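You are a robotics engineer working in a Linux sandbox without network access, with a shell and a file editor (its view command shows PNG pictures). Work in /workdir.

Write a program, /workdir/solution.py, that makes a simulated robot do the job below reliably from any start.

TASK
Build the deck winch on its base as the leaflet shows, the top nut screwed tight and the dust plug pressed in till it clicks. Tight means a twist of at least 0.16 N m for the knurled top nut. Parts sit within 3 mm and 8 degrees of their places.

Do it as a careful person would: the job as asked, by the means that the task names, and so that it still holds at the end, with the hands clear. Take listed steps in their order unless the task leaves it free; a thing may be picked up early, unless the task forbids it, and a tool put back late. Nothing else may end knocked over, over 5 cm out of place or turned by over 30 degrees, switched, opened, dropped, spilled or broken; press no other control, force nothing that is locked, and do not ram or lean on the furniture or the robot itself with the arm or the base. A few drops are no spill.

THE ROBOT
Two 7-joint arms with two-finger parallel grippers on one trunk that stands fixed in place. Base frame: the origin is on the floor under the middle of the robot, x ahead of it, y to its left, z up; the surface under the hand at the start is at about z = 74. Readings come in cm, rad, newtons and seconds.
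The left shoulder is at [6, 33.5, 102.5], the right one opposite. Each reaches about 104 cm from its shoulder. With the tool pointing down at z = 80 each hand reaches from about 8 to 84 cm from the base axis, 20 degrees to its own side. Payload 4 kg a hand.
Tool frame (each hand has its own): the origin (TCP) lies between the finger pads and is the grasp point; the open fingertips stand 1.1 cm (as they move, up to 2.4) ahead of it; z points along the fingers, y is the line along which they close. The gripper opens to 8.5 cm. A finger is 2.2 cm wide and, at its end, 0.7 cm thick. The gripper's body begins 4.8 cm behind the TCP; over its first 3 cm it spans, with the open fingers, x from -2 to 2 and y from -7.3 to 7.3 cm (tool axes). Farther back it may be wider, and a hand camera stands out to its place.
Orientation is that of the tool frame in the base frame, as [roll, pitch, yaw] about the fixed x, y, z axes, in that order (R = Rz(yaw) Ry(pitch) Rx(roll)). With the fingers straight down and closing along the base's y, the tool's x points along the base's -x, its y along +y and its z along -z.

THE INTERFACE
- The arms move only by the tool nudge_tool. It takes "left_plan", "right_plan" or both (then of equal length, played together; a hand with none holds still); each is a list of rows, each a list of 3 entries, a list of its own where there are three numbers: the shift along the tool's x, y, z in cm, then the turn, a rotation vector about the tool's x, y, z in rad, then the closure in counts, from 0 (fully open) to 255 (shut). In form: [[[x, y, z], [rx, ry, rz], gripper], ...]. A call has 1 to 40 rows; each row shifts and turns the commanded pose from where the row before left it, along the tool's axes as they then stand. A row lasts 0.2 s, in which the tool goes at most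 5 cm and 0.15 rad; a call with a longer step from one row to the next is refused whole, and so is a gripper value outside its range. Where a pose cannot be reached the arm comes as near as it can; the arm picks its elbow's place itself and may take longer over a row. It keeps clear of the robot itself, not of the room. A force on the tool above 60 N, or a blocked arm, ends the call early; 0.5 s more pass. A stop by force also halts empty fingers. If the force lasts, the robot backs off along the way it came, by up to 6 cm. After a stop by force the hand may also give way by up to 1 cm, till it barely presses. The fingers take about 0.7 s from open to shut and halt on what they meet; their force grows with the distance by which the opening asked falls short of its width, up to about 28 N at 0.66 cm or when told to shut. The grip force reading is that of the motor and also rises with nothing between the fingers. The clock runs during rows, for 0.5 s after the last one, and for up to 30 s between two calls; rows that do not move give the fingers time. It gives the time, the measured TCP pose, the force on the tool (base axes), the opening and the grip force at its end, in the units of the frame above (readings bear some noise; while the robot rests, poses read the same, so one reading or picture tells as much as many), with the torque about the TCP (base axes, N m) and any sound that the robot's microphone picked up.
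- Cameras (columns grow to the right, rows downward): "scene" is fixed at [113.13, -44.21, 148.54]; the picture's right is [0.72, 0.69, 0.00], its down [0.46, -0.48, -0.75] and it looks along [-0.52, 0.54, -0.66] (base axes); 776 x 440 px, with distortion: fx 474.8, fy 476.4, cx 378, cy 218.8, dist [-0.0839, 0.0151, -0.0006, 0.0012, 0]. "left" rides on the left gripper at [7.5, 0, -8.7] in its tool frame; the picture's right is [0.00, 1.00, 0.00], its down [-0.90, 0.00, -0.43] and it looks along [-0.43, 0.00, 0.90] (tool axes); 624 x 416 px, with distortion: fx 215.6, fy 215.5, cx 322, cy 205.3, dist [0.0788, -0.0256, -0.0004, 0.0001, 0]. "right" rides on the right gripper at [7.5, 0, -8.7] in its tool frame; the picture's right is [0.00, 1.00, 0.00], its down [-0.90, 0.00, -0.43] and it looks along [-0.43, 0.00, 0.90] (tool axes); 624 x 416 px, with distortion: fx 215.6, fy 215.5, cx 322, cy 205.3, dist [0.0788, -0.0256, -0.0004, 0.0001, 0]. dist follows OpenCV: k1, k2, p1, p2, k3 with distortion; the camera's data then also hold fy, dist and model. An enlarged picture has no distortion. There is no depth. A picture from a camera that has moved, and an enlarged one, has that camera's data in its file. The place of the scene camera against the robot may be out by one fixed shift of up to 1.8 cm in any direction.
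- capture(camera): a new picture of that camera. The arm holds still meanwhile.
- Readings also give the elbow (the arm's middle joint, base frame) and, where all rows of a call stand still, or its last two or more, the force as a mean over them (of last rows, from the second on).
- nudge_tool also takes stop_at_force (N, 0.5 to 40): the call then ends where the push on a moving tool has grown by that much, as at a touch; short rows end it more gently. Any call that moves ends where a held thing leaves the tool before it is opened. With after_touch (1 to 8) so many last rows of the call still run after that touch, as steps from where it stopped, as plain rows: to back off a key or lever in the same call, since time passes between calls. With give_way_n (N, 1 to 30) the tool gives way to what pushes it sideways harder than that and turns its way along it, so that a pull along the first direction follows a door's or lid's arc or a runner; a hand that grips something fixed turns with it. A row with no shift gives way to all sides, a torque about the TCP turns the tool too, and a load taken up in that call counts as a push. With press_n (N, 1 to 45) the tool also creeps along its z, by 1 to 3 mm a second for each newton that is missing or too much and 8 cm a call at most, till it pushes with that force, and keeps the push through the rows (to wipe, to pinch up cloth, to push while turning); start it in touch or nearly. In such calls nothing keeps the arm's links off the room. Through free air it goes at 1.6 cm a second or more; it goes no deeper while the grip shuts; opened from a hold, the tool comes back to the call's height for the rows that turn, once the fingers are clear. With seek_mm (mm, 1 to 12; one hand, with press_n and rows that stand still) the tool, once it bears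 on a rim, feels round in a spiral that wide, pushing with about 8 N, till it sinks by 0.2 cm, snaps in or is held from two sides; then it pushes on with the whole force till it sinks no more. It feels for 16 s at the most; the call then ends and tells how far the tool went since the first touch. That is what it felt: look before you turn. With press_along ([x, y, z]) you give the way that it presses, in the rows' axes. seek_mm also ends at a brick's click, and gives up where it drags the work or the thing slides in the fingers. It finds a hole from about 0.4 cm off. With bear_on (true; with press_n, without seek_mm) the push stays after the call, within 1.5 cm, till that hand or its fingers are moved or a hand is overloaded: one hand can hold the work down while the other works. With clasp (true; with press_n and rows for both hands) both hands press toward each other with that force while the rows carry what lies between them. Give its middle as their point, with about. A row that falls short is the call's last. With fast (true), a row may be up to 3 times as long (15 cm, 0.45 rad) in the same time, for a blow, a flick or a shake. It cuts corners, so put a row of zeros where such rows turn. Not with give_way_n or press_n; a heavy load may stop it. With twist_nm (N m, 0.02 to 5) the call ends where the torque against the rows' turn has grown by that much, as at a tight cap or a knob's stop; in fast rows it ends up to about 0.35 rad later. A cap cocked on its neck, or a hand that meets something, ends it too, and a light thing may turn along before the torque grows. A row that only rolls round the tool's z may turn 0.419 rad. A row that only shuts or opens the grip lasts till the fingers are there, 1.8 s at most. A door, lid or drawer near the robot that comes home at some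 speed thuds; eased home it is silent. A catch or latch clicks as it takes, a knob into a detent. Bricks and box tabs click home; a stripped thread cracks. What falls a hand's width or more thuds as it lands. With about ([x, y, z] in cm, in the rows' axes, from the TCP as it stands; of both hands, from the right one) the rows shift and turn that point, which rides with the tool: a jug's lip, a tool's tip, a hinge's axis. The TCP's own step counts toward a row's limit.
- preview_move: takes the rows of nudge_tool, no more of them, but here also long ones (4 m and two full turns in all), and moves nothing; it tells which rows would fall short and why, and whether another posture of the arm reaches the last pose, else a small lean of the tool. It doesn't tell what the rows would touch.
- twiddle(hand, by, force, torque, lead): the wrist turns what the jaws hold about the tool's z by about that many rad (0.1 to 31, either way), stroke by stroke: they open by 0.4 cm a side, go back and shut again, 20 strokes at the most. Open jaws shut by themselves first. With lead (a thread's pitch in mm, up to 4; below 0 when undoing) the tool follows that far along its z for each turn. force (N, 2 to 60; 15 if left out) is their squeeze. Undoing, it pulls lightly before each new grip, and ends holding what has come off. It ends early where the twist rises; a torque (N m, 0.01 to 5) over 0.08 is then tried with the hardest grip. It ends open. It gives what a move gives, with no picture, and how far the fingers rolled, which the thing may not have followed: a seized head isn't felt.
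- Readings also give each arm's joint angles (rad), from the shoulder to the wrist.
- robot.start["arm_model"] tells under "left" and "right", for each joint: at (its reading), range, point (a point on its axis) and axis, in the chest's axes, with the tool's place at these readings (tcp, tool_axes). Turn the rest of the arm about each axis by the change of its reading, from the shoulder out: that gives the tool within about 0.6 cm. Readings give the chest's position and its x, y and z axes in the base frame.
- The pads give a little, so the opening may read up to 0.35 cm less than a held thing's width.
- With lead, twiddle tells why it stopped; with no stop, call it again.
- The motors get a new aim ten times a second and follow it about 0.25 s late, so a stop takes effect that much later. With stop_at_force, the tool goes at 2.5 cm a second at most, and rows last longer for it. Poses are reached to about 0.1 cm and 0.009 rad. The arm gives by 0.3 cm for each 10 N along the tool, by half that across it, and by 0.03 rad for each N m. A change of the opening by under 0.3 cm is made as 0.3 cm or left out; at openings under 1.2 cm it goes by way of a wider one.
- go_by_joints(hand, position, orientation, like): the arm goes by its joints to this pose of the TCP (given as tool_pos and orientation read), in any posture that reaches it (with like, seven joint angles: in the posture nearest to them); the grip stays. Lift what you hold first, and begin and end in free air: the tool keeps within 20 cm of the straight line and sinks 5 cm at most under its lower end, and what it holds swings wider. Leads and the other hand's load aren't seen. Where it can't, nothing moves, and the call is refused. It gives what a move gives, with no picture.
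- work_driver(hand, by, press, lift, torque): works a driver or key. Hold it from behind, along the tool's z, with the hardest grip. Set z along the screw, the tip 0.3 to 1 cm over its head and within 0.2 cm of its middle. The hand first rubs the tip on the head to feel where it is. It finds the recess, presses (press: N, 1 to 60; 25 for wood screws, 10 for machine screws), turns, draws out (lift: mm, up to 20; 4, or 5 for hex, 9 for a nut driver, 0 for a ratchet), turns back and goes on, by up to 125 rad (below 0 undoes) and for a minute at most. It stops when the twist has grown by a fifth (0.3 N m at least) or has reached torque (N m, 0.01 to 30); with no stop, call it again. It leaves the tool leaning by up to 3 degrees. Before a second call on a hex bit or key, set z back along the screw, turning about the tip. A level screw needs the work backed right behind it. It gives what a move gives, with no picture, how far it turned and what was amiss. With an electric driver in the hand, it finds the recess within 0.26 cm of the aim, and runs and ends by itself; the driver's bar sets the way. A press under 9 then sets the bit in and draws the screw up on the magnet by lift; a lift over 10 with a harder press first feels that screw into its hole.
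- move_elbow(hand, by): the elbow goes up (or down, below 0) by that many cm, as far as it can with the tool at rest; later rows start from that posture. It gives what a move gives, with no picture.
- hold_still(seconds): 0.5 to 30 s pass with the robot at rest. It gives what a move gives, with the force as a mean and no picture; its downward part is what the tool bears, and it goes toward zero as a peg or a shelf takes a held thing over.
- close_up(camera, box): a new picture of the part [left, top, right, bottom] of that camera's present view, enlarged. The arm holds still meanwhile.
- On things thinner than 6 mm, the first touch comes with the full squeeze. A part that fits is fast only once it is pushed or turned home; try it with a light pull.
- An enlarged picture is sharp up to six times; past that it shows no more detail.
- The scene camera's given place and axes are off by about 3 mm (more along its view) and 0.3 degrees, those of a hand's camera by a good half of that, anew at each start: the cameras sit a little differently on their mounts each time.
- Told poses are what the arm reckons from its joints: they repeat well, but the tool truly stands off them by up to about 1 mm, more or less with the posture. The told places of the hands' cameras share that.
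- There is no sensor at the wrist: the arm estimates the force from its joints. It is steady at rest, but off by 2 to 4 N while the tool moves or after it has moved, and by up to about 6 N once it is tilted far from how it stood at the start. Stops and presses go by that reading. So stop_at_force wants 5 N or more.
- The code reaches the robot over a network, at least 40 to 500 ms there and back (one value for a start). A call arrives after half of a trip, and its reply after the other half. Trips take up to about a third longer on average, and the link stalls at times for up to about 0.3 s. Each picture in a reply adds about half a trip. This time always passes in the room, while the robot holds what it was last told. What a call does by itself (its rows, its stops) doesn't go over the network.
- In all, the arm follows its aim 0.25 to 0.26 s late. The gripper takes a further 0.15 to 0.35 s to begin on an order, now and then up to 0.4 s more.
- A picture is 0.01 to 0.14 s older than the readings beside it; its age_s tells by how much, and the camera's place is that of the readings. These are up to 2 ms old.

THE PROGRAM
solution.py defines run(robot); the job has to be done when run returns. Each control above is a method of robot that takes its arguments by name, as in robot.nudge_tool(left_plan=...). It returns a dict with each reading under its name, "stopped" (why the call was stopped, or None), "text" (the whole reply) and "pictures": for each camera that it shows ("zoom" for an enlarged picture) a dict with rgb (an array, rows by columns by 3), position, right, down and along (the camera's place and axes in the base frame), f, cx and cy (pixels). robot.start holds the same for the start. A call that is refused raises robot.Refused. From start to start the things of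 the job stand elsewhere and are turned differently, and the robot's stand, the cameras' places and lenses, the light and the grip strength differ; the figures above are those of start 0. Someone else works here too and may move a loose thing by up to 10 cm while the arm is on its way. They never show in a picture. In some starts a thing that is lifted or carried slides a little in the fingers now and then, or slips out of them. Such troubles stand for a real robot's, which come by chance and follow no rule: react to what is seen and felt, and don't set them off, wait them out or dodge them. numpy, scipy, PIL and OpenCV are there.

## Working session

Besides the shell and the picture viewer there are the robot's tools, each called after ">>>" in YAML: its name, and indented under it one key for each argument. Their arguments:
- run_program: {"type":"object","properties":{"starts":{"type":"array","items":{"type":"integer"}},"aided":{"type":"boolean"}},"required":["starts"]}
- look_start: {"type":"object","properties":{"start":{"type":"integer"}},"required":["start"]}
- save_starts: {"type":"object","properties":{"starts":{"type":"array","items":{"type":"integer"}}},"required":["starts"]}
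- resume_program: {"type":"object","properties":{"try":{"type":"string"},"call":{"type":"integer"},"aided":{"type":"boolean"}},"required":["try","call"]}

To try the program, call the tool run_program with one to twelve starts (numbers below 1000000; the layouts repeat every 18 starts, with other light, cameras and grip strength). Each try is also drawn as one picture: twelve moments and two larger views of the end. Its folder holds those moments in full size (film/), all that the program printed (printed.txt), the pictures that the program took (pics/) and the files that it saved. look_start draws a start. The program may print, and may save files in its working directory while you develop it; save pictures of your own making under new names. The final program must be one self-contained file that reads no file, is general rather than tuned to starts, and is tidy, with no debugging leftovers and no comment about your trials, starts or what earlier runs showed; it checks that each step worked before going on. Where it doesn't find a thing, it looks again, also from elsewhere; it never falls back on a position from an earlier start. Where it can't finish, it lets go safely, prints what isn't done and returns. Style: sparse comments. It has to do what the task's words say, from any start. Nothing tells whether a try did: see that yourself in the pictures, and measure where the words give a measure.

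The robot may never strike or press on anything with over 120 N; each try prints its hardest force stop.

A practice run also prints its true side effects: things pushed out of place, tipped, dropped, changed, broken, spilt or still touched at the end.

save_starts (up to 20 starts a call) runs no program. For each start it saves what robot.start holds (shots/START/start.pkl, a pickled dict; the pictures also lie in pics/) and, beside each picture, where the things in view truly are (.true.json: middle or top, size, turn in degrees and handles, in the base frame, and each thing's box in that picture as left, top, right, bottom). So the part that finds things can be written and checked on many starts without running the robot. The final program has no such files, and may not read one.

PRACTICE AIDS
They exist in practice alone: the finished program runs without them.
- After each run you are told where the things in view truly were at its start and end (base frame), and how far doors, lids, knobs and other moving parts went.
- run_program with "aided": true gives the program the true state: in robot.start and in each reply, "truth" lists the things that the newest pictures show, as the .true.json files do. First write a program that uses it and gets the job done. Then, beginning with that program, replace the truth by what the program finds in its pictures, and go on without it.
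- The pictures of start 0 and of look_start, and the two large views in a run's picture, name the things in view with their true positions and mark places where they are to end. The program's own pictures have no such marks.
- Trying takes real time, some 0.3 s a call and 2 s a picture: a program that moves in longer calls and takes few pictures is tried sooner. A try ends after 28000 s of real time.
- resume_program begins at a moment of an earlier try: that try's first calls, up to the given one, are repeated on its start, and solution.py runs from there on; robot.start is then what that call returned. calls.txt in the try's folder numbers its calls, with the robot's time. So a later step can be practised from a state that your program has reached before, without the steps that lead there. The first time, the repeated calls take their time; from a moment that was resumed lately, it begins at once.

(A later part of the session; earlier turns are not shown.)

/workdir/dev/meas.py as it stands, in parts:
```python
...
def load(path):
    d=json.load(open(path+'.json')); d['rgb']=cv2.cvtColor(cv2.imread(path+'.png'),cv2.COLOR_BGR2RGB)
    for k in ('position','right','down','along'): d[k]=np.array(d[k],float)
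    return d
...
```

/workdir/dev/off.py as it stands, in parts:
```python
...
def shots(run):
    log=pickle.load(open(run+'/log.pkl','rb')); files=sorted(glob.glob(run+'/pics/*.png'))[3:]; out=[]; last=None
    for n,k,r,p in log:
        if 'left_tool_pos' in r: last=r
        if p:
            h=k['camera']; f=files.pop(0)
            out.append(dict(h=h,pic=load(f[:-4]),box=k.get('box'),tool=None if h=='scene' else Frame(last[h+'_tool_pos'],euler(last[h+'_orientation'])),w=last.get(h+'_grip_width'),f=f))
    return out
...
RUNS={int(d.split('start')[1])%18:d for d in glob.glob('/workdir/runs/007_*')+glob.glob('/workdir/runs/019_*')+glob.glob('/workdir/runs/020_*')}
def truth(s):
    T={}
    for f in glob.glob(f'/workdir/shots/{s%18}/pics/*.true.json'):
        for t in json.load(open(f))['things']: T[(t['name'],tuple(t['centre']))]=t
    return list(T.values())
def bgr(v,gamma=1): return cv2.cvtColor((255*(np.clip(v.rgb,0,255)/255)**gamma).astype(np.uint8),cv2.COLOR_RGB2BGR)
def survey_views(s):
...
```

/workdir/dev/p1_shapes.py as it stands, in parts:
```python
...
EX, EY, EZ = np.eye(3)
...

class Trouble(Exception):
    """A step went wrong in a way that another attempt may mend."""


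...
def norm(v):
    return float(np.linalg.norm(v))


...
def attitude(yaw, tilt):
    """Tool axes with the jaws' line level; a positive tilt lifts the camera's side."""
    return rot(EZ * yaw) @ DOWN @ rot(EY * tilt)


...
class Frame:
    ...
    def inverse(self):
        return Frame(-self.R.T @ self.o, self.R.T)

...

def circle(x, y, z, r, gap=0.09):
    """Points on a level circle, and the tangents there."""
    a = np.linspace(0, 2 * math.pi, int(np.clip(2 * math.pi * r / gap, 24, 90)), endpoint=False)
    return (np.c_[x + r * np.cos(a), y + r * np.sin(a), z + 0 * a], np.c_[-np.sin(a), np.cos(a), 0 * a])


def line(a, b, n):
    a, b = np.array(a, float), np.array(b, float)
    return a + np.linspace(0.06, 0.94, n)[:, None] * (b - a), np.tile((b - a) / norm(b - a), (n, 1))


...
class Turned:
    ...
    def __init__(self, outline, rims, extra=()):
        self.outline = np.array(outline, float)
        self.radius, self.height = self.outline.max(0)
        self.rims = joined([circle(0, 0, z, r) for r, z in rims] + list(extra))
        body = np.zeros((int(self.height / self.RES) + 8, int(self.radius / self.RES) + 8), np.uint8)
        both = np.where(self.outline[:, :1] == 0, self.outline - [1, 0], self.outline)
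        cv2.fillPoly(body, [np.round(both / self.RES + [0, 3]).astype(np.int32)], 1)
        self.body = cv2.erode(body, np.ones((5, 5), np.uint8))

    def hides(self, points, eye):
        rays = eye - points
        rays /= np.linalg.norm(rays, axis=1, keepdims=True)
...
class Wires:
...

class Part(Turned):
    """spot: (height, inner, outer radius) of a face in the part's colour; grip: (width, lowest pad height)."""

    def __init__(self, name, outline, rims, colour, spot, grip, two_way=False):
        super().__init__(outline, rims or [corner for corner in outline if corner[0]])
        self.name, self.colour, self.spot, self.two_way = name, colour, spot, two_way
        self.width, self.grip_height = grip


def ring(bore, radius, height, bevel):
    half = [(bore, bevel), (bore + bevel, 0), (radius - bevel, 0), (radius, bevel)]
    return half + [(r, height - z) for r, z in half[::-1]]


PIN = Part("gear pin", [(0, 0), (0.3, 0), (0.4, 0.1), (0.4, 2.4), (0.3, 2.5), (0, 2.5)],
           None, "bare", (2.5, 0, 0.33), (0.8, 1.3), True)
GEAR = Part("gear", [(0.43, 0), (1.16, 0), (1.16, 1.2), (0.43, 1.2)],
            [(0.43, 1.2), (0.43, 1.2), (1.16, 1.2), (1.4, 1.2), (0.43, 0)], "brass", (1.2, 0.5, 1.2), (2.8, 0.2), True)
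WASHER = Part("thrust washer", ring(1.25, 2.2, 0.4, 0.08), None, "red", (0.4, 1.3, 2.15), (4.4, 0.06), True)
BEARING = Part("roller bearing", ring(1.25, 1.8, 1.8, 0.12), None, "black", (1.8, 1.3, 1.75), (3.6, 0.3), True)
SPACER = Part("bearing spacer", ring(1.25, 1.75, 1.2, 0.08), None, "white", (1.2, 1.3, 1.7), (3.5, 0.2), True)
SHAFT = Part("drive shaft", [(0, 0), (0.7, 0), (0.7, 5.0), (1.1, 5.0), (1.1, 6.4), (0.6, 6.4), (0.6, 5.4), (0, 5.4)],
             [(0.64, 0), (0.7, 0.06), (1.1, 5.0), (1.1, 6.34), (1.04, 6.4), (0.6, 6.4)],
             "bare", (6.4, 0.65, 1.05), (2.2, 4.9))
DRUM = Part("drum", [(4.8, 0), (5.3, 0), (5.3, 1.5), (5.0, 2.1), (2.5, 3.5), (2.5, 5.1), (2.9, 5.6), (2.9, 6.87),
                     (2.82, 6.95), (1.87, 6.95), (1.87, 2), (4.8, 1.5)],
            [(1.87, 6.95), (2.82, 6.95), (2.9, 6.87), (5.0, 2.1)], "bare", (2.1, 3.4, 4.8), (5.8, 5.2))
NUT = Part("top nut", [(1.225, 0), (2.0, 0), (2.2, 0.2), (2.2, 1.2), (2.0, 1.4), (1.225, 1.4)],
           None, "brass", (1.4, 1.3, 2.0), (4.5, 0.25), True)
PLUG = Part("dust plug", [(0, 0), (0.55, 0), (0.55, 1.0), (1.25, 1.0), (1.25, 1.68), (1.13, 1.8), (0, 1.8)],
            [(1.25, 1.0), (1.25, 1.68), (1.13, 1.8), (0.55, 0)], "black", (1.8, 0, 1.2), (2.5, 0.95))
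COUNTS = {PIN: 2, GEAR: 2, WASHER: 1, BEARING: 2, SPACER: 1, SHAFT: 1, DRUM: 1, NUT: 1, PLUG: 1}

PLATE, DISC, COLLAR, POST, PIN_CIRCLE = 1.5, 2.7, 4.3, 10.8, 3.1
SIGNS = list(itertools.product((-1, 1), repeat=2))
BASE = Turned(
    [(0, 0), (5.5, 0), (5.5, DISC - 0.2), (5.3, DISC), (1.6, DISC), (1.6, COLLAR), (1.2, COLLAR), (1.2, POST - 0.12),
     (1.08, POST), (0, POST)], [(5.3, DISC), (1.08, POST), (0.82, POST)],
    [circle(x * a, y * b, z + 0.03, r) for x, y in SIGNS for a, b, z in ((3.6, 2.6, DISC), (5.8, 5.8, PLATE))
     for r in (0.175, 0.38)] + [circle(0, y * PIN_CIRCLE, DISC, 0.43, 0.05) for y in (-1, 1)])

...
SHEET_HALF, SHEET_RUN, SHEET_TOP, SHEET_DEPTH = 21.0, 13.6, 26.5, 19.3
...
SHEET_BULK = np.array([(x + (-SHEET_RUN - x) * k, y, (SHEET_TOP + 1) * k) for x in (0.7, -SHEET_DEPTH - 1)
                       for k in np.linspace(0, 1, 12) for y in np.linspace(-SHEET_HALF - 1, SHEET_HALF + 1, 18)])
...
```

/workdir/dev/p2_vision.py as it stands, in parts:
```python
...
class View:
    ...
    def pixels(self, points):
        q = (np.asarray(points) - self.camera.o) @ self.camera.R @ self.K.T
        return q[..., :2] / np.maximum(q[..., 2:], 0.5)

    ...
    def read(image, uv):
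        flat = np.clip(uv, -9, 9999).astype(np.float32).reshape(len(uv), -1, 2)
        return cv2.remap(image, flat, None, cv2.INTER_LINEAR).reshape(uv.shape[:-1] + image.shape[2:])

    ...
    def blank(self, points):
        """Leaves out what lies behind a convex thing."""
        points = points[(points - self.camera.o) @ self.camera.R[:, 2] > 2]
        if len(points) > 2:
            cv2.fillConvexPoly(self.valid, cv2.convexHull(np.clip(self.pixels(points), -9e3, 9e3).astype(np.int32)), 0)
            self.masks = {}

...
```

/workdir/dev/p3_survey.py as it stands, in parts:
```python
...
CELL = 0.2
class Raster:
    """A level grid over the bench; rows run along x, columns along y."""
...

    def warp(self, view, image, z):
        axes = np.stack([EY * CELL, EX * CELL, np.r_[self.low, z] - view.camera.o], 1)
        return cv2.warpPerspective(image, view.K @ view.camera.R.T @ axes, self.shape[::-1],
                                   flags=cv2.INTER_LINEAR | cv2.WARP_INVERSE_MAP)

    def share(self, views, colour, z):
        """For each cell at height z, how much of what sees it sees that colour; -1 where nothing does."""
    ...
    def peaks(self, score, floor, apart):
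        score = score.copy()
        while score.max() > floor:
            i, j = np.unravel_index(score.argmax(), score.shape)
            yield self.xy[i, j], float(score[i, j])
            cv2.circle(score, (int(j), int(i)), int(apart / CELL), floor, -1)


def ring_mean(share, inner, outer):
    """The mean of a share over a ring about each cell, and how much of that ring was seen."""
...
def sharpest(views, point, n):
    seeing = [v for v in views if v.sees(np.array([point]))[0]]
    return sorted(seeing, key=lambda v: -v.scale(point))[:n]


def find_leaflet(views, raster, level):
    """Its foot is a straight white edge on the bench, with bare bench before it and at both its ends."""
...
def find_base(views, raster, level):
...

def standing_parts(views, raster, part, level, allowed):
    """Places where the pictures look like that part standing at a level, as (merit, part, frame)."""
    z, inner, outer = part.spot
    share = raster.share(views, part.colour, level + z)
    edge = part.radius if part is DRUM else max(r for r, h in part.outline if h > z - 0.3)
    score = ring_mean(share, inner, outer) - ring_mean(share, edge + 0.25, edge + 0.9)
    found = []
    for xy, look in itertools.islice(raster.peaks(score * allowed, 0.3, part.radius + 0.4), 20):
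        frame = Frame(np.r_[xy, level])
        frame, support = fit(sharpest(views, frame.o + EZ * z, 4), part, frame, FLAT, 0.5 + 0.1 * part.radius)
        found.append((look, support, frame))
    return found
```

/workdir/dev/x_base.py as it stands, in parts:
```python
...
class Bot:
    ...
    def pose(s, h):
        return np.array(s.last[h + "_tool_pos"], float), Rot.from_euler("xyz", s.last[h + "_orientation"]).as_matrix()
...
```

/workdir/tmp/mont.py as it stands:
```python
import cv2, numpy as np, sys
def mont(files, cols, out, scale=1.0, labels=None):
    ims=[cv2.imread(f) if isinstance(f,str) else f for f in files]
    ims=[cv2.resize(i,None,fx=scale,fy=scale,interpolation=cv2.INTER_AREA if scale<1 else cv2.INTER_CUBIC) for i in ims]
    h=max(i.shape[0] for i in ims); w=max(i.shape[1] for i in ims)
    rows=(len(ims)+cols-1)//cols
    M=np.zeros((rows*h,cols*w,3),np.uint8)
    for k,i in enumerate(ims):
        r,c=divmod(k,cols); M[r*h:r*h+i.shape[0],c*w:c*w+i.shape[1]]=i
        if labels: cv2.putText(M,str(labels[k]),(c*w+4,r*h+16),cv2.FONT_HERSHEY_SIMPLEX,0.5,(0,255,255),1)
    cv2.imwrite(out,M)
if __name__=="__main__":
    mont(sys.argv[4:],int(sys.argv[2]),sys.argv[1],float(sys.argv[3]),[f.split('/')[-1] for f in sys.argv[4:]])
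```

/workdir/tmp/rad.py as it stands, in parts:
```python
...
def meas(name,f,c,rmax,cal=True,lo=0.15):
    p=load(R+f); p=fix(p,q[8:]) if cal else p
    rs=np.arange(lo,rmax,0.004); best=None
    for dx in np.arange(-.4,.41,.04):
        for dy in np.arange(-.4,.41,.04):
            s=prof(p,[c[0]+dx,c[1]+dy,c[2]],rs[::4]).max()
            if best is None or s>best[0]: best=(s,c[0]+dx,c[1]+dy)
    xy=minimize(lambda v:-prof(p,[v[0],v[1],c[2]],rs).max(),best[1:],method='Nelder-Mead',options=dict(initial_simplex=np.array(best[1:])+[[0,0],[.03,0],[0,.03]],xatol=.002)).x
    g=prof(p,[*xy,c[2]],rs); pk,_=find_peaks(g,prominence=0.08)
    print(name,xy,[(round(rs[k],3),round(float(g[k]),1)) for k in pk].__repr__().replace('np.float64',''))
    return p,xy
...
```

```bash
cd /workdir && cat > tmp/t12.py <<'E'
exec(open('/workdir/dev/off.py').read())
R=Raster((20,-66),(106,66)); F=pickle.load(open('tmp/fixed.pkl','rb'))
for s in map(int,sys.argv[1:]):
    V=survey_views(s); L=Frame(*F[s][0])
    for v in V: v.blank(L(SHEET_BULK))
    H=np.zeros(R.shape,np.float32); solid=np.ones(R.shape,bool)
    zs=[0.1,0.4,0.7,1,1.3,1.6,2,2.5,3,3.5,4,5,6,7,8]
    for z0,z1 in zip(zs,zs[1:]):
        sh=R.share(V,'bench',74+z0)
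        solid&=sh<0.12; H[solid]=z1
    n,lab,st,cen=cv2.connectedComponentsWithStats((H>0).astype(np.uint8))
    out=[]
    for i in range(1,n):
        if 400<st[i,4]<2500:
            m=(lab==i).astype(np.uint8); (cx,cy),(w,h),a=cv2.minAreaRect(cv2.findNonZero(m))
            if st[i,4]<.85*w*h: continue
            c=R.low+CELL*np.array([cy,cx]); pts=cv2.boxPoints(((cx,cy),(w+1,h+1),a))[:,::-1]*CELL+R.low
            sc=[]
            for z in np.arange(.2,4.5,.2):
                W=Wires([line(np.r_[p-c,z],np.r_[q-c,z],20) for p,q in zip(pts,np.roll(pts,1,0))])
                sc.append(fit(sharpest(V,np.r_[c,75],6),W,Frame(np.r_[c,74]),FLAT,.1)[1])
            e1=cv2.erode(m,np.ones((3,3)))>0
            print(s,c.round(1),round(w*CELL,1),round(h*CELL,1),'pct',np.percentile(H[e1],[5,10,25,50]),'best z',.2+.2*np.argmax(sc),(np.array(sc)*10).astype(int))
E
python3 tmp/t12.py 0 1 3 7
```

```text
0 [27.7 62.3] 8.6 7.0 pct [2.5 4.  7.  8. ] best z 3.4000000000000004 [2 2 2 2 2 2 2 2 1 2 1 1 1 1 2 2 2 2 2 2 2 2]
0 [58. 27.] 4.4 4.8 pct [3.5 3.5 4.  5. ] best z 2.8000000000000003 [3 3 3 3 3 3 3 4 4 4 3 4 5 5 5 4 4 3 3 3 3 2]
0 [ 66.1 -18. ] 5.8 4.4 pct [1.  1.3 2.  3. ] best z 0.4 [6 6 6 5 5 4 4 4 3 3 3 3 3 2 2 2 2 2 2 2 2 2]
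0 [74.8 -9.8] 3.6 15.2 pct [1.  1.6 2.5 3.5] best z 1.0 [5 6 6 6 7 6 5 5 4 5 4 4 4 4 3 3 3 3 3 3 3 3]
1 [50.7 14.7] 3.8 15.4 pct [1.6 2.  3.  4. ] best z 1.0 [5 5 5 6 6 6 5 4 4 4 3 3 3 2 3 2 3 3 1 3 1 1]
1 [59.1 22.9] 5.8 4.2 pct [1.  1.3 2.  3. ] best z 0.2 [6 6 5 5 4 4 4 3 3 3 3 2 2 2 2 2 2 2 2 1 1 1]
1 [ 67.2 -22. ] 4.0 4.8 pct [3.5 3.5 4.  5. ] best z 2.8000000000000003 [5 4 4 5 5 5 5 5 5 5 5 6 7 8 6 4 4 4 4 4 3 3]
3 [55.6  9.8] 15.2 3.6 pct [1.6 1.6 2.5 3. ] best z 1.0 [4 4 6 7 7 6 5 4 3 3 3 2 2 2 2 2 2 2 2 2 2 2]
3 [64. 18.] 6.0 4.4 pct [1.  1.3 2.  3. ] best z 0.2 [5 5 5 5 4 3 3 3 3 2 2 2 3 3 3 2 2 2 2 2 2 2]
3 [ 72.4 -27. ] 4.4 4.8 pct [3. 4. 5. 6.] best z 2.8000000000000003 [4 3 3 4 4 4 4 4 4 4 4 5 5 6 5 4 4 3 3 3 3 3]
3 [102.1 -62.6] 7.4 6.8 pct [8. 8. 8. 8.] best z 0.2 [4 3 3 2 3 2 3 3 2 2 2 3 2 3 3 3 3 3 3 2 3 3]
7 [55.6  9.8] 3.6 15.2 pct [1.6 1.6 2.5 3. ] best z 1.0 [4 4 5 6 6 5 4 3 3 3 3 2 2 2 2 2 2 2 2 2 1 2]
7 [64.  17.9] 5.6 4.2 pct [1.  1.3 2.  3. ] best z 0.4 [5 5 5 5 5 4 4 4 3 3 3 3 3 3 3 3 2 2 2 2 2 2]
7 [ 72.2 -27.2] 4.4 4.8 pct [2.5 3.5 5.  6. ] best z 2.8000000000000003 [3 3 3 3 3 4 4 4 4 4 5 5 6 6 5 4 4 3 3 3 3 3]
7 [101.9 -62.6] 7.8 6.8 pct [8. 8. 8. 8.] best z 0.4 [3 4 3 4 3 3 3 2 2 2 2 2 3 3 3 2 2 3 3 2 2 2]
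```

```bash
cd /workdir && cat > tmp/t13.py <<'E'
exec(open('/workdir/dev/off.py').read())
V=survey_views(12); T=truth(12); ims=[]
for t in T:
    if t['name'] in('dust plug','drive shaft'):
        print(t); p=np.array(t['centre'])
        for v in sharpest(V,p,3):
            u=v.pixels(p).astype(int); im=cv2.copyMakeBorder(bgr(v,.7),100,100,100,100,0)[u[1]+30:u[1]+170,u[0]+30:u[0]+170]; ims.append(cv2.resize(im,None,fx=3,fy=3,interpolation=cv2.INTER_CUBIC))
mont(ims,3,'tmp/a.png')
for s in range(18):
    print(s,[(t['name'],t['tilt'],t['foot_top_z']) for t in truth(s) if t['tilt'] or t['foot_top_z'][0] not in (74,74.8)], len(truth(s)))
E
python3 tmp/t13.py
```

```text
{'name': 'drive shaft', 'centre': [70.4, -23.4, 77.2], 'size': [2.2, 2.2, 6.4], 'yaw': -24.0, 'tilt': 0, 'foot_top_z': [74.0, 80.4], 'box': [133, 266, 162, 288]}
{'name': 'dust plug', 'centre': [53.3, 15.9, 75.0], 'size': [2.5, 2.5, 1.8], 'yaw': 17.0, 'tilt': 8, 'foot_top_z': [73.8, 76.1], 'box': [327, 191, 339, 204]}
0 [] 14
1 [] 13
2 [] 14
3 [] 12
4 [] 12
5 [] 14
6 [] 12
7 [] 12
8 [] 13
9 [] 12
10 [] 14
11 [] 12
12 [('dust plug', 8, [73.8, 76.1])] 12
13 [] 12
14 [] 14
15 [] 12
16 [] 14
17 [] 12
```

View /workdir/tmp/a.png

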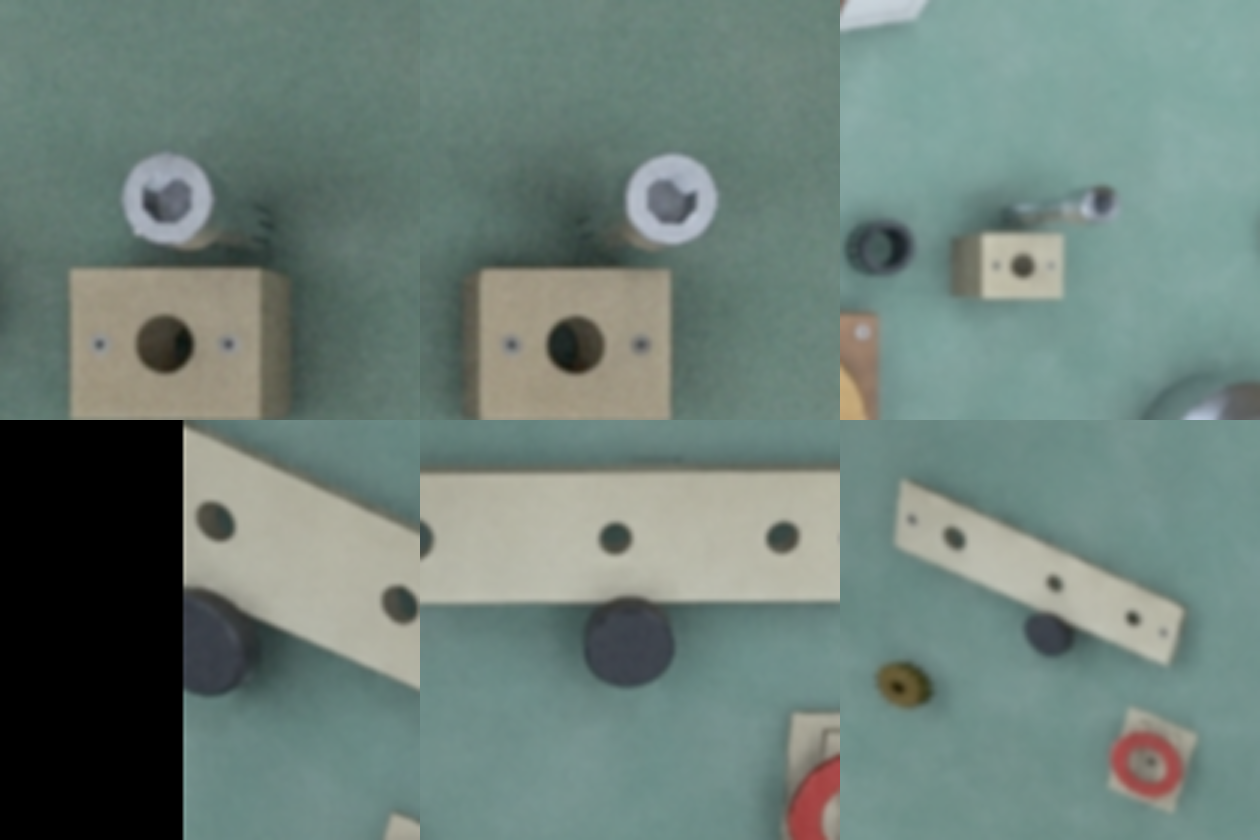

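```bash
cd /workdir && cat > tmp/t14.py <<'E'
exec(open('/workdir/dev/off.py').read())
st=pickle.load(open('/workdir/shots/0/start.pkl','rb'))
print([k for k in st])
for h in SIDE:
    m=st['arm_model'][h]
    for k in m: print(h,k,np.array(m[k]).tolist())
print({k:(v.shape if k=='rgb' else v) for k,v in st['pictures']['left'].items()})
for sh in shots(RUNS[3])[:8]: print(sh['box'],sh['pic']['rgb'].shape,sh['pic']['f'])
F=pickle.load(open('tmp/fixed.pkl','rb')); print([tuple(F[s][1][0][:2].round()) for s in range(18)])
print([ (np.round(pickle.load(open(f'/workdir/shots/{s}/start.pkl','rb'))['left_joint angles'][6],1),np.round(pickle.load(open(f'/workdir/shots/{s}/start.pkl','rb'))['right_joint angles'][6],1)) for s in range(18)])
log=pickle.load(open('runs/018_start0/log.pkl','rb')); print(log[-1][2]['text'] if 'text' in log[-1][2] else log[-1]); 
print([a[2]['text'] for a in log if a[0]=='nudge_tool'][3])
E
python3 tmp/t14.py | sed 's/np.float64//g'
```

```text
['stopped', 'text', 'clock', 'left_tool_pos', 'left_orientation', 'left_contact_force', 'left_torque', 'left_grip_width', 'left_finger_force', 'left_joint angles', 'left_elbow', 'right_tool_pos', 'right_orientation', 'right_contact_force', 'right_torque', 'right_grip_width', 'right_finger_force', 'right_joint angles', 'right_elbow', 'chest position', 'chest axes', 'pictures', 'arm_model']
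left at [0.09023, 0.25203, -0.45047, 1.35944, 0.10891, 1.55404, 2.61189]
left range [[-3.05433, 3.05433], [-2.19911, 2.19911], [-3.05433, 3.05433], [0.03491, 2.53073], [-3.05433, 3.05433], [-2.04204, 2.04204], [-3.05433, 3.05433]]
left point [[6.0, 33.0, -12.84], [6.05, 33.54, 0.0], [11.33, 33.7, 20.37], [16.24, 32.68, 40.82], [33.9, 21.59, 40.54], [43.03, 16.22, 40.37], [43.02, 16.21, 23.62]]
left axis [[0.0, 0.0, -1.0], [0.0901, 0.9959, 0.0], [0.2484, -0.0225, 0.9684], [0.501, 0.8586, -0.1086], [0.8627, -0.5055, -0.0165], [0.5056, 0.8628, 0.0], [0.0002, -0.0001, -1.0]]
left slides [False, False, False, False, False, False, False]
left tcp [43.03, 16.2, 9.42]
left tool_axes [[-1.0, 0.0004, -0.0002], [0.0004, 1.0, -0.0001], [0.0002, -0.0001, -1.0]]
right at [-0.22585, 0.28082, -0.83671, 1.42471, 0.20769, 1.52542, 2.54155]
right range [[-3.05433, 3.05433], [-2.19911, 2.19911], [-3.05433, 3.05433], [0.03491, 2.53073], [-3.05433, 3.05433], [-2.04204, 2.04204], [-3.05433, 3.05433]]
right point [[6.0, -33.0, -12.84], [5.88, -33.52, 0.0], [11.42, -35.45, 20.21], [16.76, -36.24, 40.56], [33.59, -23.96, 39.78], [42.32, -17.97, 39.31], [42.33, -17.94, 22.57]]
right axis [[0.0, 0.0, 1.0], [0.2239, 0.9746, 0.0], [-0.2702, 0.0621, -0.9608], [-0.5452, 0.8126, 0.2058], [-0.8245, -0.5642, 0.0438], [-0.5648, 0.8252, -0.0001], [-0.0014, -0.0008, 1.0]]
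right slides [False, False, False, False, False, False, False]
right tcp [42.35, -17.93, 8.36]
right tool_axes [[-1.0, -0.0002, -0.0014], [-0.0002, 1.0, 0.0008], [0.0014, 0.0008, -1.0]]
{'position': array([ 35.53,  16.25, 120.6 ]), 'right': array([-0.001,  1.   , -0.001]), 'down': array([0.903, 0.002, 0.43 ]), 'along': array([ 0.43 , -0.001, -0.903]), 'f': 215.6, 'cx': 322.0, 'cy': 205.3, 'fy': 215.5, 'dist': array([ 0.079, -0.026, -0.   ,  0.   ,  0.   ]), 'model': 'radial', 'age_s': 0.12, 'rgb': (416, 624, 3)}
None (416, 624, 3) 215.6
[187, 50, 457, 230] (414, 624, 3) 509.8
None (416, 624, 3) 215.6
[187, 50, 457, 230] (414, 624, 3) 509.8
None (416, 624, 3) 215.6
[187, 50, 457, 230] (414, 624, 3) 509.8
[192, 190, 452, 340] (414, 624, 3) 530.2
[232, 205, 412, 325] (414, 624, 3) 756.7
[((68.0), (12.0)), ((57.0), (-7.0)), ((68.0), (12.0)), ((62.0), (-12.0)), ((62.0), (-12.0)), ((68.0), (17.0)), ((62.0), (-12.0)), ((62.0), (-12.0)), ((62.0), (-12.0)), ((62.0), (-2.0)), ((68.0), (2.0)), ((57.0), (-7.0)), ((57.0), (-7.0)), ((62.0), (-2.0)), ((68.0), (12.0)), ((57.0), (-17.0)), ((68.0), (7.0)), ((57.0), (-7.0))]
[((2.6), (2.5)), ((2.6), (2.4)), ((2.6), (2.5)), ((2.4), (2.4)), ((2.4), (2.5)), ((2.7), (2.5)), ((2.8), (2.5)), ((2.5), (2.5)), ((2.5), (2.5)), ((2.5), (2.6)), ((2.6), (2.5)), ((2.6), (2.5)), ((2.5), (2.5)), ((2.4), (2.6)), ((2.3), (2.6)), ((2.4), (2.5)), ((2.5), (2.5)), ((2.3), (2.5))]
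taken
clock: 542.9
left_tool_pos: [68.15, 11.99, 89.07]
left_orientation: [3.138, -0.005, -0.175]
left_contact_force: [-3.9, 1.2, 8.9]
left_mean force: [-3.83, 1.09, 8.88]
left_torque: [0.0, -0.04, 0.06]
left_grip_width: 2.45
left_finger_force: 27.7
left_joint angles: [0.298, 0.97, -0.072, 0.803, 0.058, 1.363, -0.176]
left_elbow: [39.3, 23.31, 126.28]
right_tool_pos: [52.17, -37.04, 105.9]
right_orientation: [3.14, -0.004, 1.574]
right_contact_force: [-0.5, 0.0, 0.4]
right_mean force: [-0.53, 0.06, 0.34]
right_torque: [-0.06, -0.02, -0.2]
right_grip_width: 4.54
right_finger_force: 0.1
right_joint angles: [0.339, 0.408, 0.668, 1.372, -0.255, 1.445, 1.895]
right_elbow: [22.28, -28.0, 140.9]
left joints allow a turn about the tool's z of: [3.491, -3.142]
chest position: [-0.01, -0.0, 102.48]
chest axes: [[1.0, 0.0, 0.0002], [0.0, 1.0, 0.0], [-0.0002, 0.0, 1.0]]
```

```bash
cd /workdir && python3 - <<'E'
s=open('dev/p1_shapes.py').read()

# parts: grip description
a=s.index("class Part(Turned)"); b=s.index("COUNTS = ")
s=s[:a]+'''class Part(Turned):
    """spot: height, inner and outer radius of a face in the part's colour.

    grip: the width there, the lowest and highest height of that band, and where the pads had best end.
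    """

    def __init__(self, name, outline, rims, colour, spot, grip, two_way=False):
        super().__init__(outline, rims or [corner for corner in outline if corner[0]])
        self.name, self.colour, self.spot, self.two_way = name, colour, spot, two_way
        self.width, *self.band, self.pad_end = grip
        if self.width / 2 > self.radius:
            self.radius = self.width / 2
            self.cloud = np.r_[self.cloud, circle(0, 0, self.band[1], self.radius)[0]]


def ring(bore, radius, height, bevel):
    half = [(bore, bevel), (bore + bevel, 0), (radius - bevel, 0), (radius, bevel)]
    return half + [(r, height - z) for r, z in half[::-1]]


PIN = Part("gear pin", [(0, 0), (0.3, 0), (0.4, 0.1), (0.4, 2.4), (0.3, 2.5), (0, 2.5)],
           None, "bare", (2.5, 0, 0.33), (0.8, 1.2, 2.4, 1.2), True)
GEAR = Part("gear", [(0.43, 0), (1.16, 0), (1.16, 1.2), (0.43, 1.2)],
            [(0.43, 1.2), (0.43, 1.2), (1.16, 1.2), (1.4, 1.2), (0.43, 0)],
            "brass", (1.2, 0.5, 1.2), (2.8, 0.25, 1.2, 0.25), True)
WASHER = Part("thrust washer", ring(1.25, 2.2, 0.4, 0.08), None,
              "red", (0.4, 1.3, 2.15), (4.4, 0.04, 0.36, -0.3), True)
BEARING = Part("roller bearing", ring(1.25, 1.8, 1.8, 0.12), None,
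               "black", (1.8, 1.3, 1.75), (3.6, 0.35, 1.7, 0.35), True)
SPACER = Part("bearing spacer", ring(1.25, 1.75, 1.2, 0.08), None,
              "white", (1.2, 1.3, 1.7), (3.5, 0.25, 1.15, 0.25), True)
SHAFT = Part("drive shaft", [(0, 0), (0.7, 0), (0.7, 5.0), (1.1, 5.0), (1.1, 6.4), (0.6, 6.4), (0.6, 5.4), (0, 5.4)],
             [(0.64, 0), (0.7, 0.06), (1.1, 5.0), (1.1, 6.34), (1.04, 6.4), (0.6, 6.4)],
             "bare", (6.4, 0.65, 1.05), (2.2, 5.2, 6.35, 5.2))
DRUM = Part("drum", [(4.8, 0), (5.3, 0), (5.3, 1.5), (5.0, 2.1), (2.5, 3.5), (2.5, 5.1), (2.9, 5.6), (2.9, 6.87),
                     (2.82, 6.95), (1.87, 6.95), (1.87, 2), (4.8, 1.5)],
            [(1.87, 6.95), (2.82, 6.95), (2.9, 6.87), (5.0, 2.1)], "bare", (2.1, 3.4, 4.8), (5.8, 5.6, 6.85, 4.5))
NUT = Part("top nut", [(1.225, 0), (2.0, 0), (2.2, 0.2), (2.2, 1.2), (2.0, 1.4), (1.225, 1.4)],
           None, "brass", (1.4, 1.3, 2.0), (4.5, 0.25, 1.2, 0.25), True)
PLUG = Part("dust plug", [(0, 0), (0.55, 0), (0.55, 1.0), (1.25, 1.0), (1.25, 1.68), (1.13, 1.8), (0, 1.8)],
            [(1.25, 1.0), (1.25, 1.68), (1.13, 1.8), (0.55, 0)], "black", (1.8, 0, 1.2), (2.5, 1.0, 1.7, 0.7))
'''+s[b:]
s=s.replace("COUNTS = {PIN: 2, GEAR: 2, WASHER: 1, BEARING: 2, SPACER: 1, SHAFT: 1, DRUM: 1, NUT: 1, PLUG: 1}",
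 "COUNTS = {DRUM: 1, NUT: 1, WASHER: 1, BEARING: 2, SPACER: 1, GEAR: 2, PLUG: 1, SHAFT: 1, PIN: 2}")
s=s.replace('''        self.body = cv2.erode(body, np.ones((5, 5), np.uint8))
''','''        self.body = cv2.erode(body, np.ones((5, 5), np.uint8))
        skin = [np.linspace(a, b, int(norm(b - a) / 0.15) + 2) for a, b in zip(self.outline, np.roll(self.outline, 1, 0))]
        self.cloud = np.concatenate([circle(0, 0, z, r, 0.15)[0] for r, z in np.concatenate(skin)])
''')
s=s.replace('''class Trouble(Exception)''','''class Trouble(Exception)''')
s=s.replace('''def circle(x, y, z, r, gap=0.09):
    """Points on a level circle, and the tangents there."""
    a = np.linspace(0, 2 * math.pi, int(np.clip(2 * math.pi * r / gap, 24, 90)), endpoint=False)''','''def tool_frame(pose):
    """A pose is (x, y, z, yaw, tilt)."""
    return Frame(pose[:3], attitude(*pose[3:]))


def circle(x, y, z, r, gap=0.09):
    """Points on a level circle, and the tangents there."""
    a = np.linspace(0, 2 * math.pi, int(np.clip(2 * math.pi * r / gap, 24, 120)), endpoint=False)''')
open('dev/p1_shapes.py','w').write(s)

s=open('dev/p3_survey.py').read()
a=s.index("def standing_parts")
s=s[:a]+'''def standing_parts(views, raster, part, level, allowed):
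    """Places where the pictures look like that part standing at a level, as (support, frame)."""
    z, inner, outer = part.spot
    share = raster.share(views, part.colour, level + z)
    edge = part.radius if part is DRUM else max(r for r, h in part.outline if h > z - 0.3)
    score = ring_mean(share, inner, outer) - ring_mean(share, edge + 0.25, edge + 0.9)
    found = []
    for xy, _ in itertools.islice(raster.peaks(score * allowed, 0.4, part.radius + 0.4), 20):
        frame = Frame(np.r_[xy, level])
        frame, support = fit(sharpest(views, frame.o + EZ * z, 4), part, frame, FLAT, 0.5 + 0.1 * part.radius)
        found.append((support, frame))
    return found


def other_things(views, raster, level, known):
    """Heights of all else: the most that fits the silhouettes, and flat tops for the small blocks."""
    solid, heights = ~known, np.zeros(raster.shape, np.float32)
    steps = (0.1, 0.5, 1, 1.5, 2, 3, 4, 6, 8)
    for low, high in zip(steps, steps[1:]):
        solid = solid & (raster.share(views, "bench", level + low) < 0.12)
        heights[solid] = high
    n, labels, stats, _ = cv2.connectedComponentsWithStats((heights > 0).astype(np.uint8))
    area = stats[:, cv2.CC_STAT_AREA] * CELL ** 2
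    heights[area[labels] < 0.3] = 0
    for i in np.flatnonzero((area > 10) & (area < 80)):
        middle, size, turn = cv2.minAreaRect(cv2.findNonZero((labels == i).astype(np.uint8)))
        if stats[i, cv2.CC_STAT_AREA] < 0.8 * size[0] * size[1]:
            continue
        corners = cv2.boxPoints(((0, 0), np.add(size, 1), turn))[:, ::-1] * CELL
        top = Wires([line(np.r_[a, 0], np.r_[b, 0], 20) for a, b in zip(corners, np.roll(corners, 1, 0))])
        foot = np.r_[raster.low + CELL * np.array(middle[::-1]), level]
        near, tops = sharpest(views, foot, 6), np.arange(0.8, 4.1, 0.2)
        support = [fit(near, top, Frame(foot + EZ * z), FLAT, 0.1)[1] for z in tops]
        if max(support) > 0.4:
            heights[labels == i] = tops[np.argmax(support)] + 0.15
    return heights


class Thing:
    def __init__(self, part, frame):
        self.part, self.frame = part, frame

    def middle(self):
        return self.frame([0, 0, self.part.height / 2])


class Bench:
    """What stands where."""

    def __init__(self):
        self.raster = Raster((20, -66), (106, 66))
        self.level = 74.0
        self.base = self.leaflet = self.others = None
        self.loose, self.fitted, self.mirages = [], [], []

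    def within(self, frame):
        return np.moveaxis((self.raster.xy - frame.o[:2]) @ frame.R[:2, :2], 2, 0)

    def read(self, views):
        raster = self.raster
        self.leaflet = find_leaflet(views, raster, self.level) or self.leaflet
        self.base = self.base or find_base(views, raster, self.level)
        if self.base is None or self.leaflet is None:
            return False
        for view in views:
            view.blank(self.leaflet(SHEET_BULK))
        floor = np.maximum(raster.share(views, "bench", self.level + 0.1), 0)
        top = np.zeros(raster.shape, np.uint8)
        cv2.fillConvexPoly(top, cv2.convexHull(cv2.findNonZero(cv2.erode(np.uint8(floor > 0.8), np.ones((11, 11))))), 1)
        plate = abs(self.within(self.base)).max(0)
        self.loose = []
        for part, count in COUNTS.items():
            count -= sum(thing.part is part for thing in self.fitted)
            allowed = (top > 0) & (plate > 7) & (ring_mean(floor, part.radius + 0.3, part.radius + 1.5) > 0.3)
            levels = [] if not count else [0, STAND] if part is WASHER else [0]
            found = [f for z in levels for f in standing_parts(views, raster, part, self.level + z, allowed)]
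            for support, frame in sorted(found, key=lambda f: -f[0]):
                if count and support > 0.3 and self.room_for(Thing(part, frame)):
                    self.loose.append(Thing(part, frame))
                    count -= 1
        x, y = self.within(self.leaflet)
        known = (plate < 7.4) | ((x < 1.5) & (x > -SHEET_DEPTH) & (abs(y) < SHEET_HALF + 2))
        for thing in self.loose:
            if thing.frame.o[2] < self.level + STAND / 2:
                known |= np.hypot(*self.within(thing.frame)) < thing.part.radius + 0.35
        self.others = other_things(views, raster, self.level, known)
        return True

    def room_for(self, new):
        rivals = self.loose + [thing for thing in self.mirages if thing.part is new.part]
        return all(norm((new.middle() - t.middle())[:2]) > max(new.part.radius, t.part.radius) + 0.2 for t in rivals)

    def room(self, without=None):
        heights = self.others + np.float32(self.level)
        heights[abs(self.within(self.base)).max(0) < 7.05] = self.level + PLATE
        x, y = self.within(self.leaflet)
        roof = np.minimum((0.3 - x) / SHEET_RUN, (x + SHEET_DEPTH + 1) / (SHEET_DEPTH - SHEET_RUN))
        np.maximum(heights, self.level + np.minimum(roof, 1) * SHEET_TOP * (abs(y) < SHEET_HALF + 0.3), out=heights)
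        points = np.concatenate([self.base(BASE.cloud)]
                                + [t.frame(t.part.cloud) for t in self.loose + self.fitted if t is not without])
        np.maximum.at(heights.reshape(-1), self.raster.index(points), points[:, 2])
        return Room(self, heights)


class Room:
    """The heights on the bench, widened by each of several gaps."""
    GAPS = (0.2, 0.4, 0.8, 1.4)

    def __init__(self, bench, heights):
        self.raster, self.level, self.leaflet = bench.raster, bench.level, bench.leaflet
        discs = [cv2.getStructuringElement(cv2.MORPH_ELLIPSE, (2 * round(gap / CELL) + 1,) * 2) for gap in self.GAPS]
        self.heights = np.stack([cv2.dilate(heights, disc).reshape(-1) for disc in discs])

    def clearance(self, points):
        """For each gap, how far sets of points stand over all that is near them."""
        return (points[..., 2].astype(np.float32) - self.heights.take(self.raster.index(points), 1)).min(-1)

    def off_leaflet(self, points):
        x, y, z = self.leaflet.inverse()(points).T
        back = SHEET_DEPTH - SHEET_RUN
        faces = [(x * SHEET_TOP + z * SHEET_RUN) / math.hypot(SHEET_TOP, SHEET_RUN), z - SHEET_TOP,
                 (z * back - (x + SHEET_DEPTH) * SHEET_TOP) / math.hypot(SHEET_TOP, back)]
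        return np.hypot(np.maximum(np.max(faces, 0), 0), np.maximum(abs(y) - SHEET_HALF, 0)).min()
'''
s=s.replace('''    def warp(self''','''    def index(self, points):
        i, j = (np.clip((points[..., k] - self.low[k]) / CELL + 0.5, 0, self.shape[k] - 1).astype(int) for k in (0, 1))
        return i * self.shape[1] + j

    def warp(self''')
open('dev/p3_survey.py','w').write(s)
s=open('dev/p1_shapes.py').read()
s=s.replace("PLATE, DISC, COLLAR, POST, PIN_CIRCLE = 1.5, 2.7, 4.3, 10.8, 3.1","STAND, PLATE, DISC, COLLAR, POST, PIN_CIRCLE = 0.8, 1.5, 2.7, 4.3, 10.8, 3.1")
open('dev/p1_shapes.py','w').write(s)
E
cat > tmp/t15.py <<'E'
exec(open('/workdir/dev/off.py').read())
NAMES={'gear pin':PIN,'winch gear':GEAR,'roller bearing':BEARING,'thrust washer':WASHER,'bearing spacer':SPACER,'winch drum':DRUM,'drive shaft':SHAFT,'knurled top nut':NUT,'dust plug':PLUG}
ims=[]; out={}
for s in map(int,sys.argv[1:]) if len(sys.argv)>1 else range(18):
    V=survey_views(s); T=truth(s); t0=time.time(); b=Bench(); ok=b.read(V); t1=time.time()
    errs=[]
    for th in b.loose:
        tt=[t for t in T if NAMES.get(t['name']) is th.part]
        d=min([norm(th.frame.o-[*t['centre'][:2],t['foot_top_z'][0]]) for t in tt]+[99]); errs.append(round(d,2))
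    b.base=Frame(np.r_[b.base.o[:2],74],b.base.R)
    r=b.room(); t2=time.time()
    print(s,ok,len(b.loose),errs,b.base.o,round(t1-t0,1),round(t2-t1,2))
    out[s]=dict(base=(b.base.o,b.base.R),leaflet=(b.leaflet.o,b.leaflet.R),others=b.others,loose=[(t.part.name,t.frame.o) for t in b.loose])
    H=r.heights[0].reshape(b.raster.shape)-74
    ims.append(cv2.applyColorMap((np.sqrt(np.clip(H,0,12)/12)*255).astype(np.uint8),cv2.COLORMAP_TURBO)[30:400,60:600])
pickle.dump(out,open('tmp/benches.pkl','wb'))
mont(ims[:9],3,'tmp/a.png'); mont(ims[9:],3,'tmp/b.png')
E
python3 tmp/t15.py
```

```text
0 True 12 [0.06, 0.14, 0.09, 0.09, 0.17, 0.14, 0.1, 0.05, 0.08, 0.1, 0.09, 0.07] [68.074 12.016 74.   ] 7.4 0.03
1 True 12 [0.03, 0.02, 0.11, 0.01, 0.08, 0.02, 0.08, 0.06, 0.05, 0.06, 0.09, 0.02] [56.994 -7.042 74.   ] 7.1 0.02
2 True 12 [0.07, 0.17, 0.1, 0.08, 0.11, 0.1, 0.1, 0.19, 0.18, 0.12, 0.08, 0.06] [67.952 12.112 74.   ] 6.9 0.02
3 True 12 [0.09, 0.07, 0.04, 0.11, 0.03, 0.07, 0.03, 0.07, 0.07, 0.05, 0.15, 0.1] [ 62.03  -12.032  74.   ] 7.4 0.02
4 True 12 [0.08, 0.03, 0.15, 0.09, 0.12, 0.02, 0.18, 0.13, 0.24, 0.07, 0.24, 0.01] [ 62.106 -12.027  74.   ] 6.7 0.02
5 True 12 [0.06, 0.08, 0.08, 0.04, 0.02, 0.07, 0.08, 0.08, 0.05, 0.05, 0.02, 0.06] [67.969 17.028 74.   ] 8.2 0.03
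6 True 12 [0.16, 0.15, 0.11, 0.12, 0.09, 0.09, 0.01, 0.14, 0.15, 0.11, 0.45, 0.11] [ 62.266 -11.975  74.   ] 7.4 0.03
7 True 12 [0.03, 0.09, 0.03, 0.1, 0.2, 0.1, 0.16, 0.18, 0.13, 0.08, 0.01, 0.1] [ 61.947 -12.072  74.   ] 6.7 0.03
8 True 12 [0.07, 0.04, 0.07, 0.11, 0.14, 0.03, 0.07, 0.13, 0.05, 0.01, 0.05, 0.06] [ 61.973 -12.006  74.   ] 7.0 0.03
9 True 12 [0.07, 0.08, 0.12, 0.19, 0.16, 0.1, 0.18, 0.14, 0.08, 0.14, 0.2, 0.08] [62.04  -2.074 74.   ] 7.6 0.03
10 True 12 [0.07, 0.14, 0.09, 0.04, 0.01, 0.01, 0.14, 0.11, 0.06, 0.01, 0.08, 0.05] [67.984  2.026 74.   ] 7.0 0.03
11 True 12 [0.08, 0.05, 0.08, 0.12, 0.08, 0.06, 0.06, 0.12, 0.05, 0.09, 0.05, 0.05] [56.946 -6.994 74.   ] 7.0 0.02
12 True 12 [0.12, 0.05, 0.15, 0.04, 0.08, 0.13, 0.18, 0.08, 0.3, 0.02, 0.15, 0.15] [57.085 -7.004 74.   ] 6.9 0.02
13 True 12 [0.19, 0.05, 0.1, 0.07, 0.15, 0.08, 0.18, 0.13, 0.06, 0.08, 0.05, 0.1] [62.027 -1.973 74.   ] 7.0 0.03
14 True 12 [0.07, 0.04, 0.12, 0.05, 0.18, 0.1, 0.04, 0.14, 0.07, 0.13, 0.16, 0.12] [67.959 11.888 74.   ] 7.0 0.03
15 True 12 [0.12, 0.03, 0.05, 0.11, 0.03, 0.03, 0.07, 0.12, 0.07, 0.05, 0.1, 0.09] [ 56.954 -17.011  74.   ] 6.9 0.02
16 True 12 [0.09, 0.05, 0.09, 0.1, 0.14, 0.05, 0.11, 0.09, 0.0, 0.04, 0.11, 0.06] [68.017  7.001 74.   ] 7.4 0.03
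17 True 12 [0.1, 0.16, 0.22, 0.2, 0.23, 0.27, 0.26, 0.16, 0.19, 0.09, 0.23, 0.17] [57.006 -6.962 74.   ] 6.3 0.03
```

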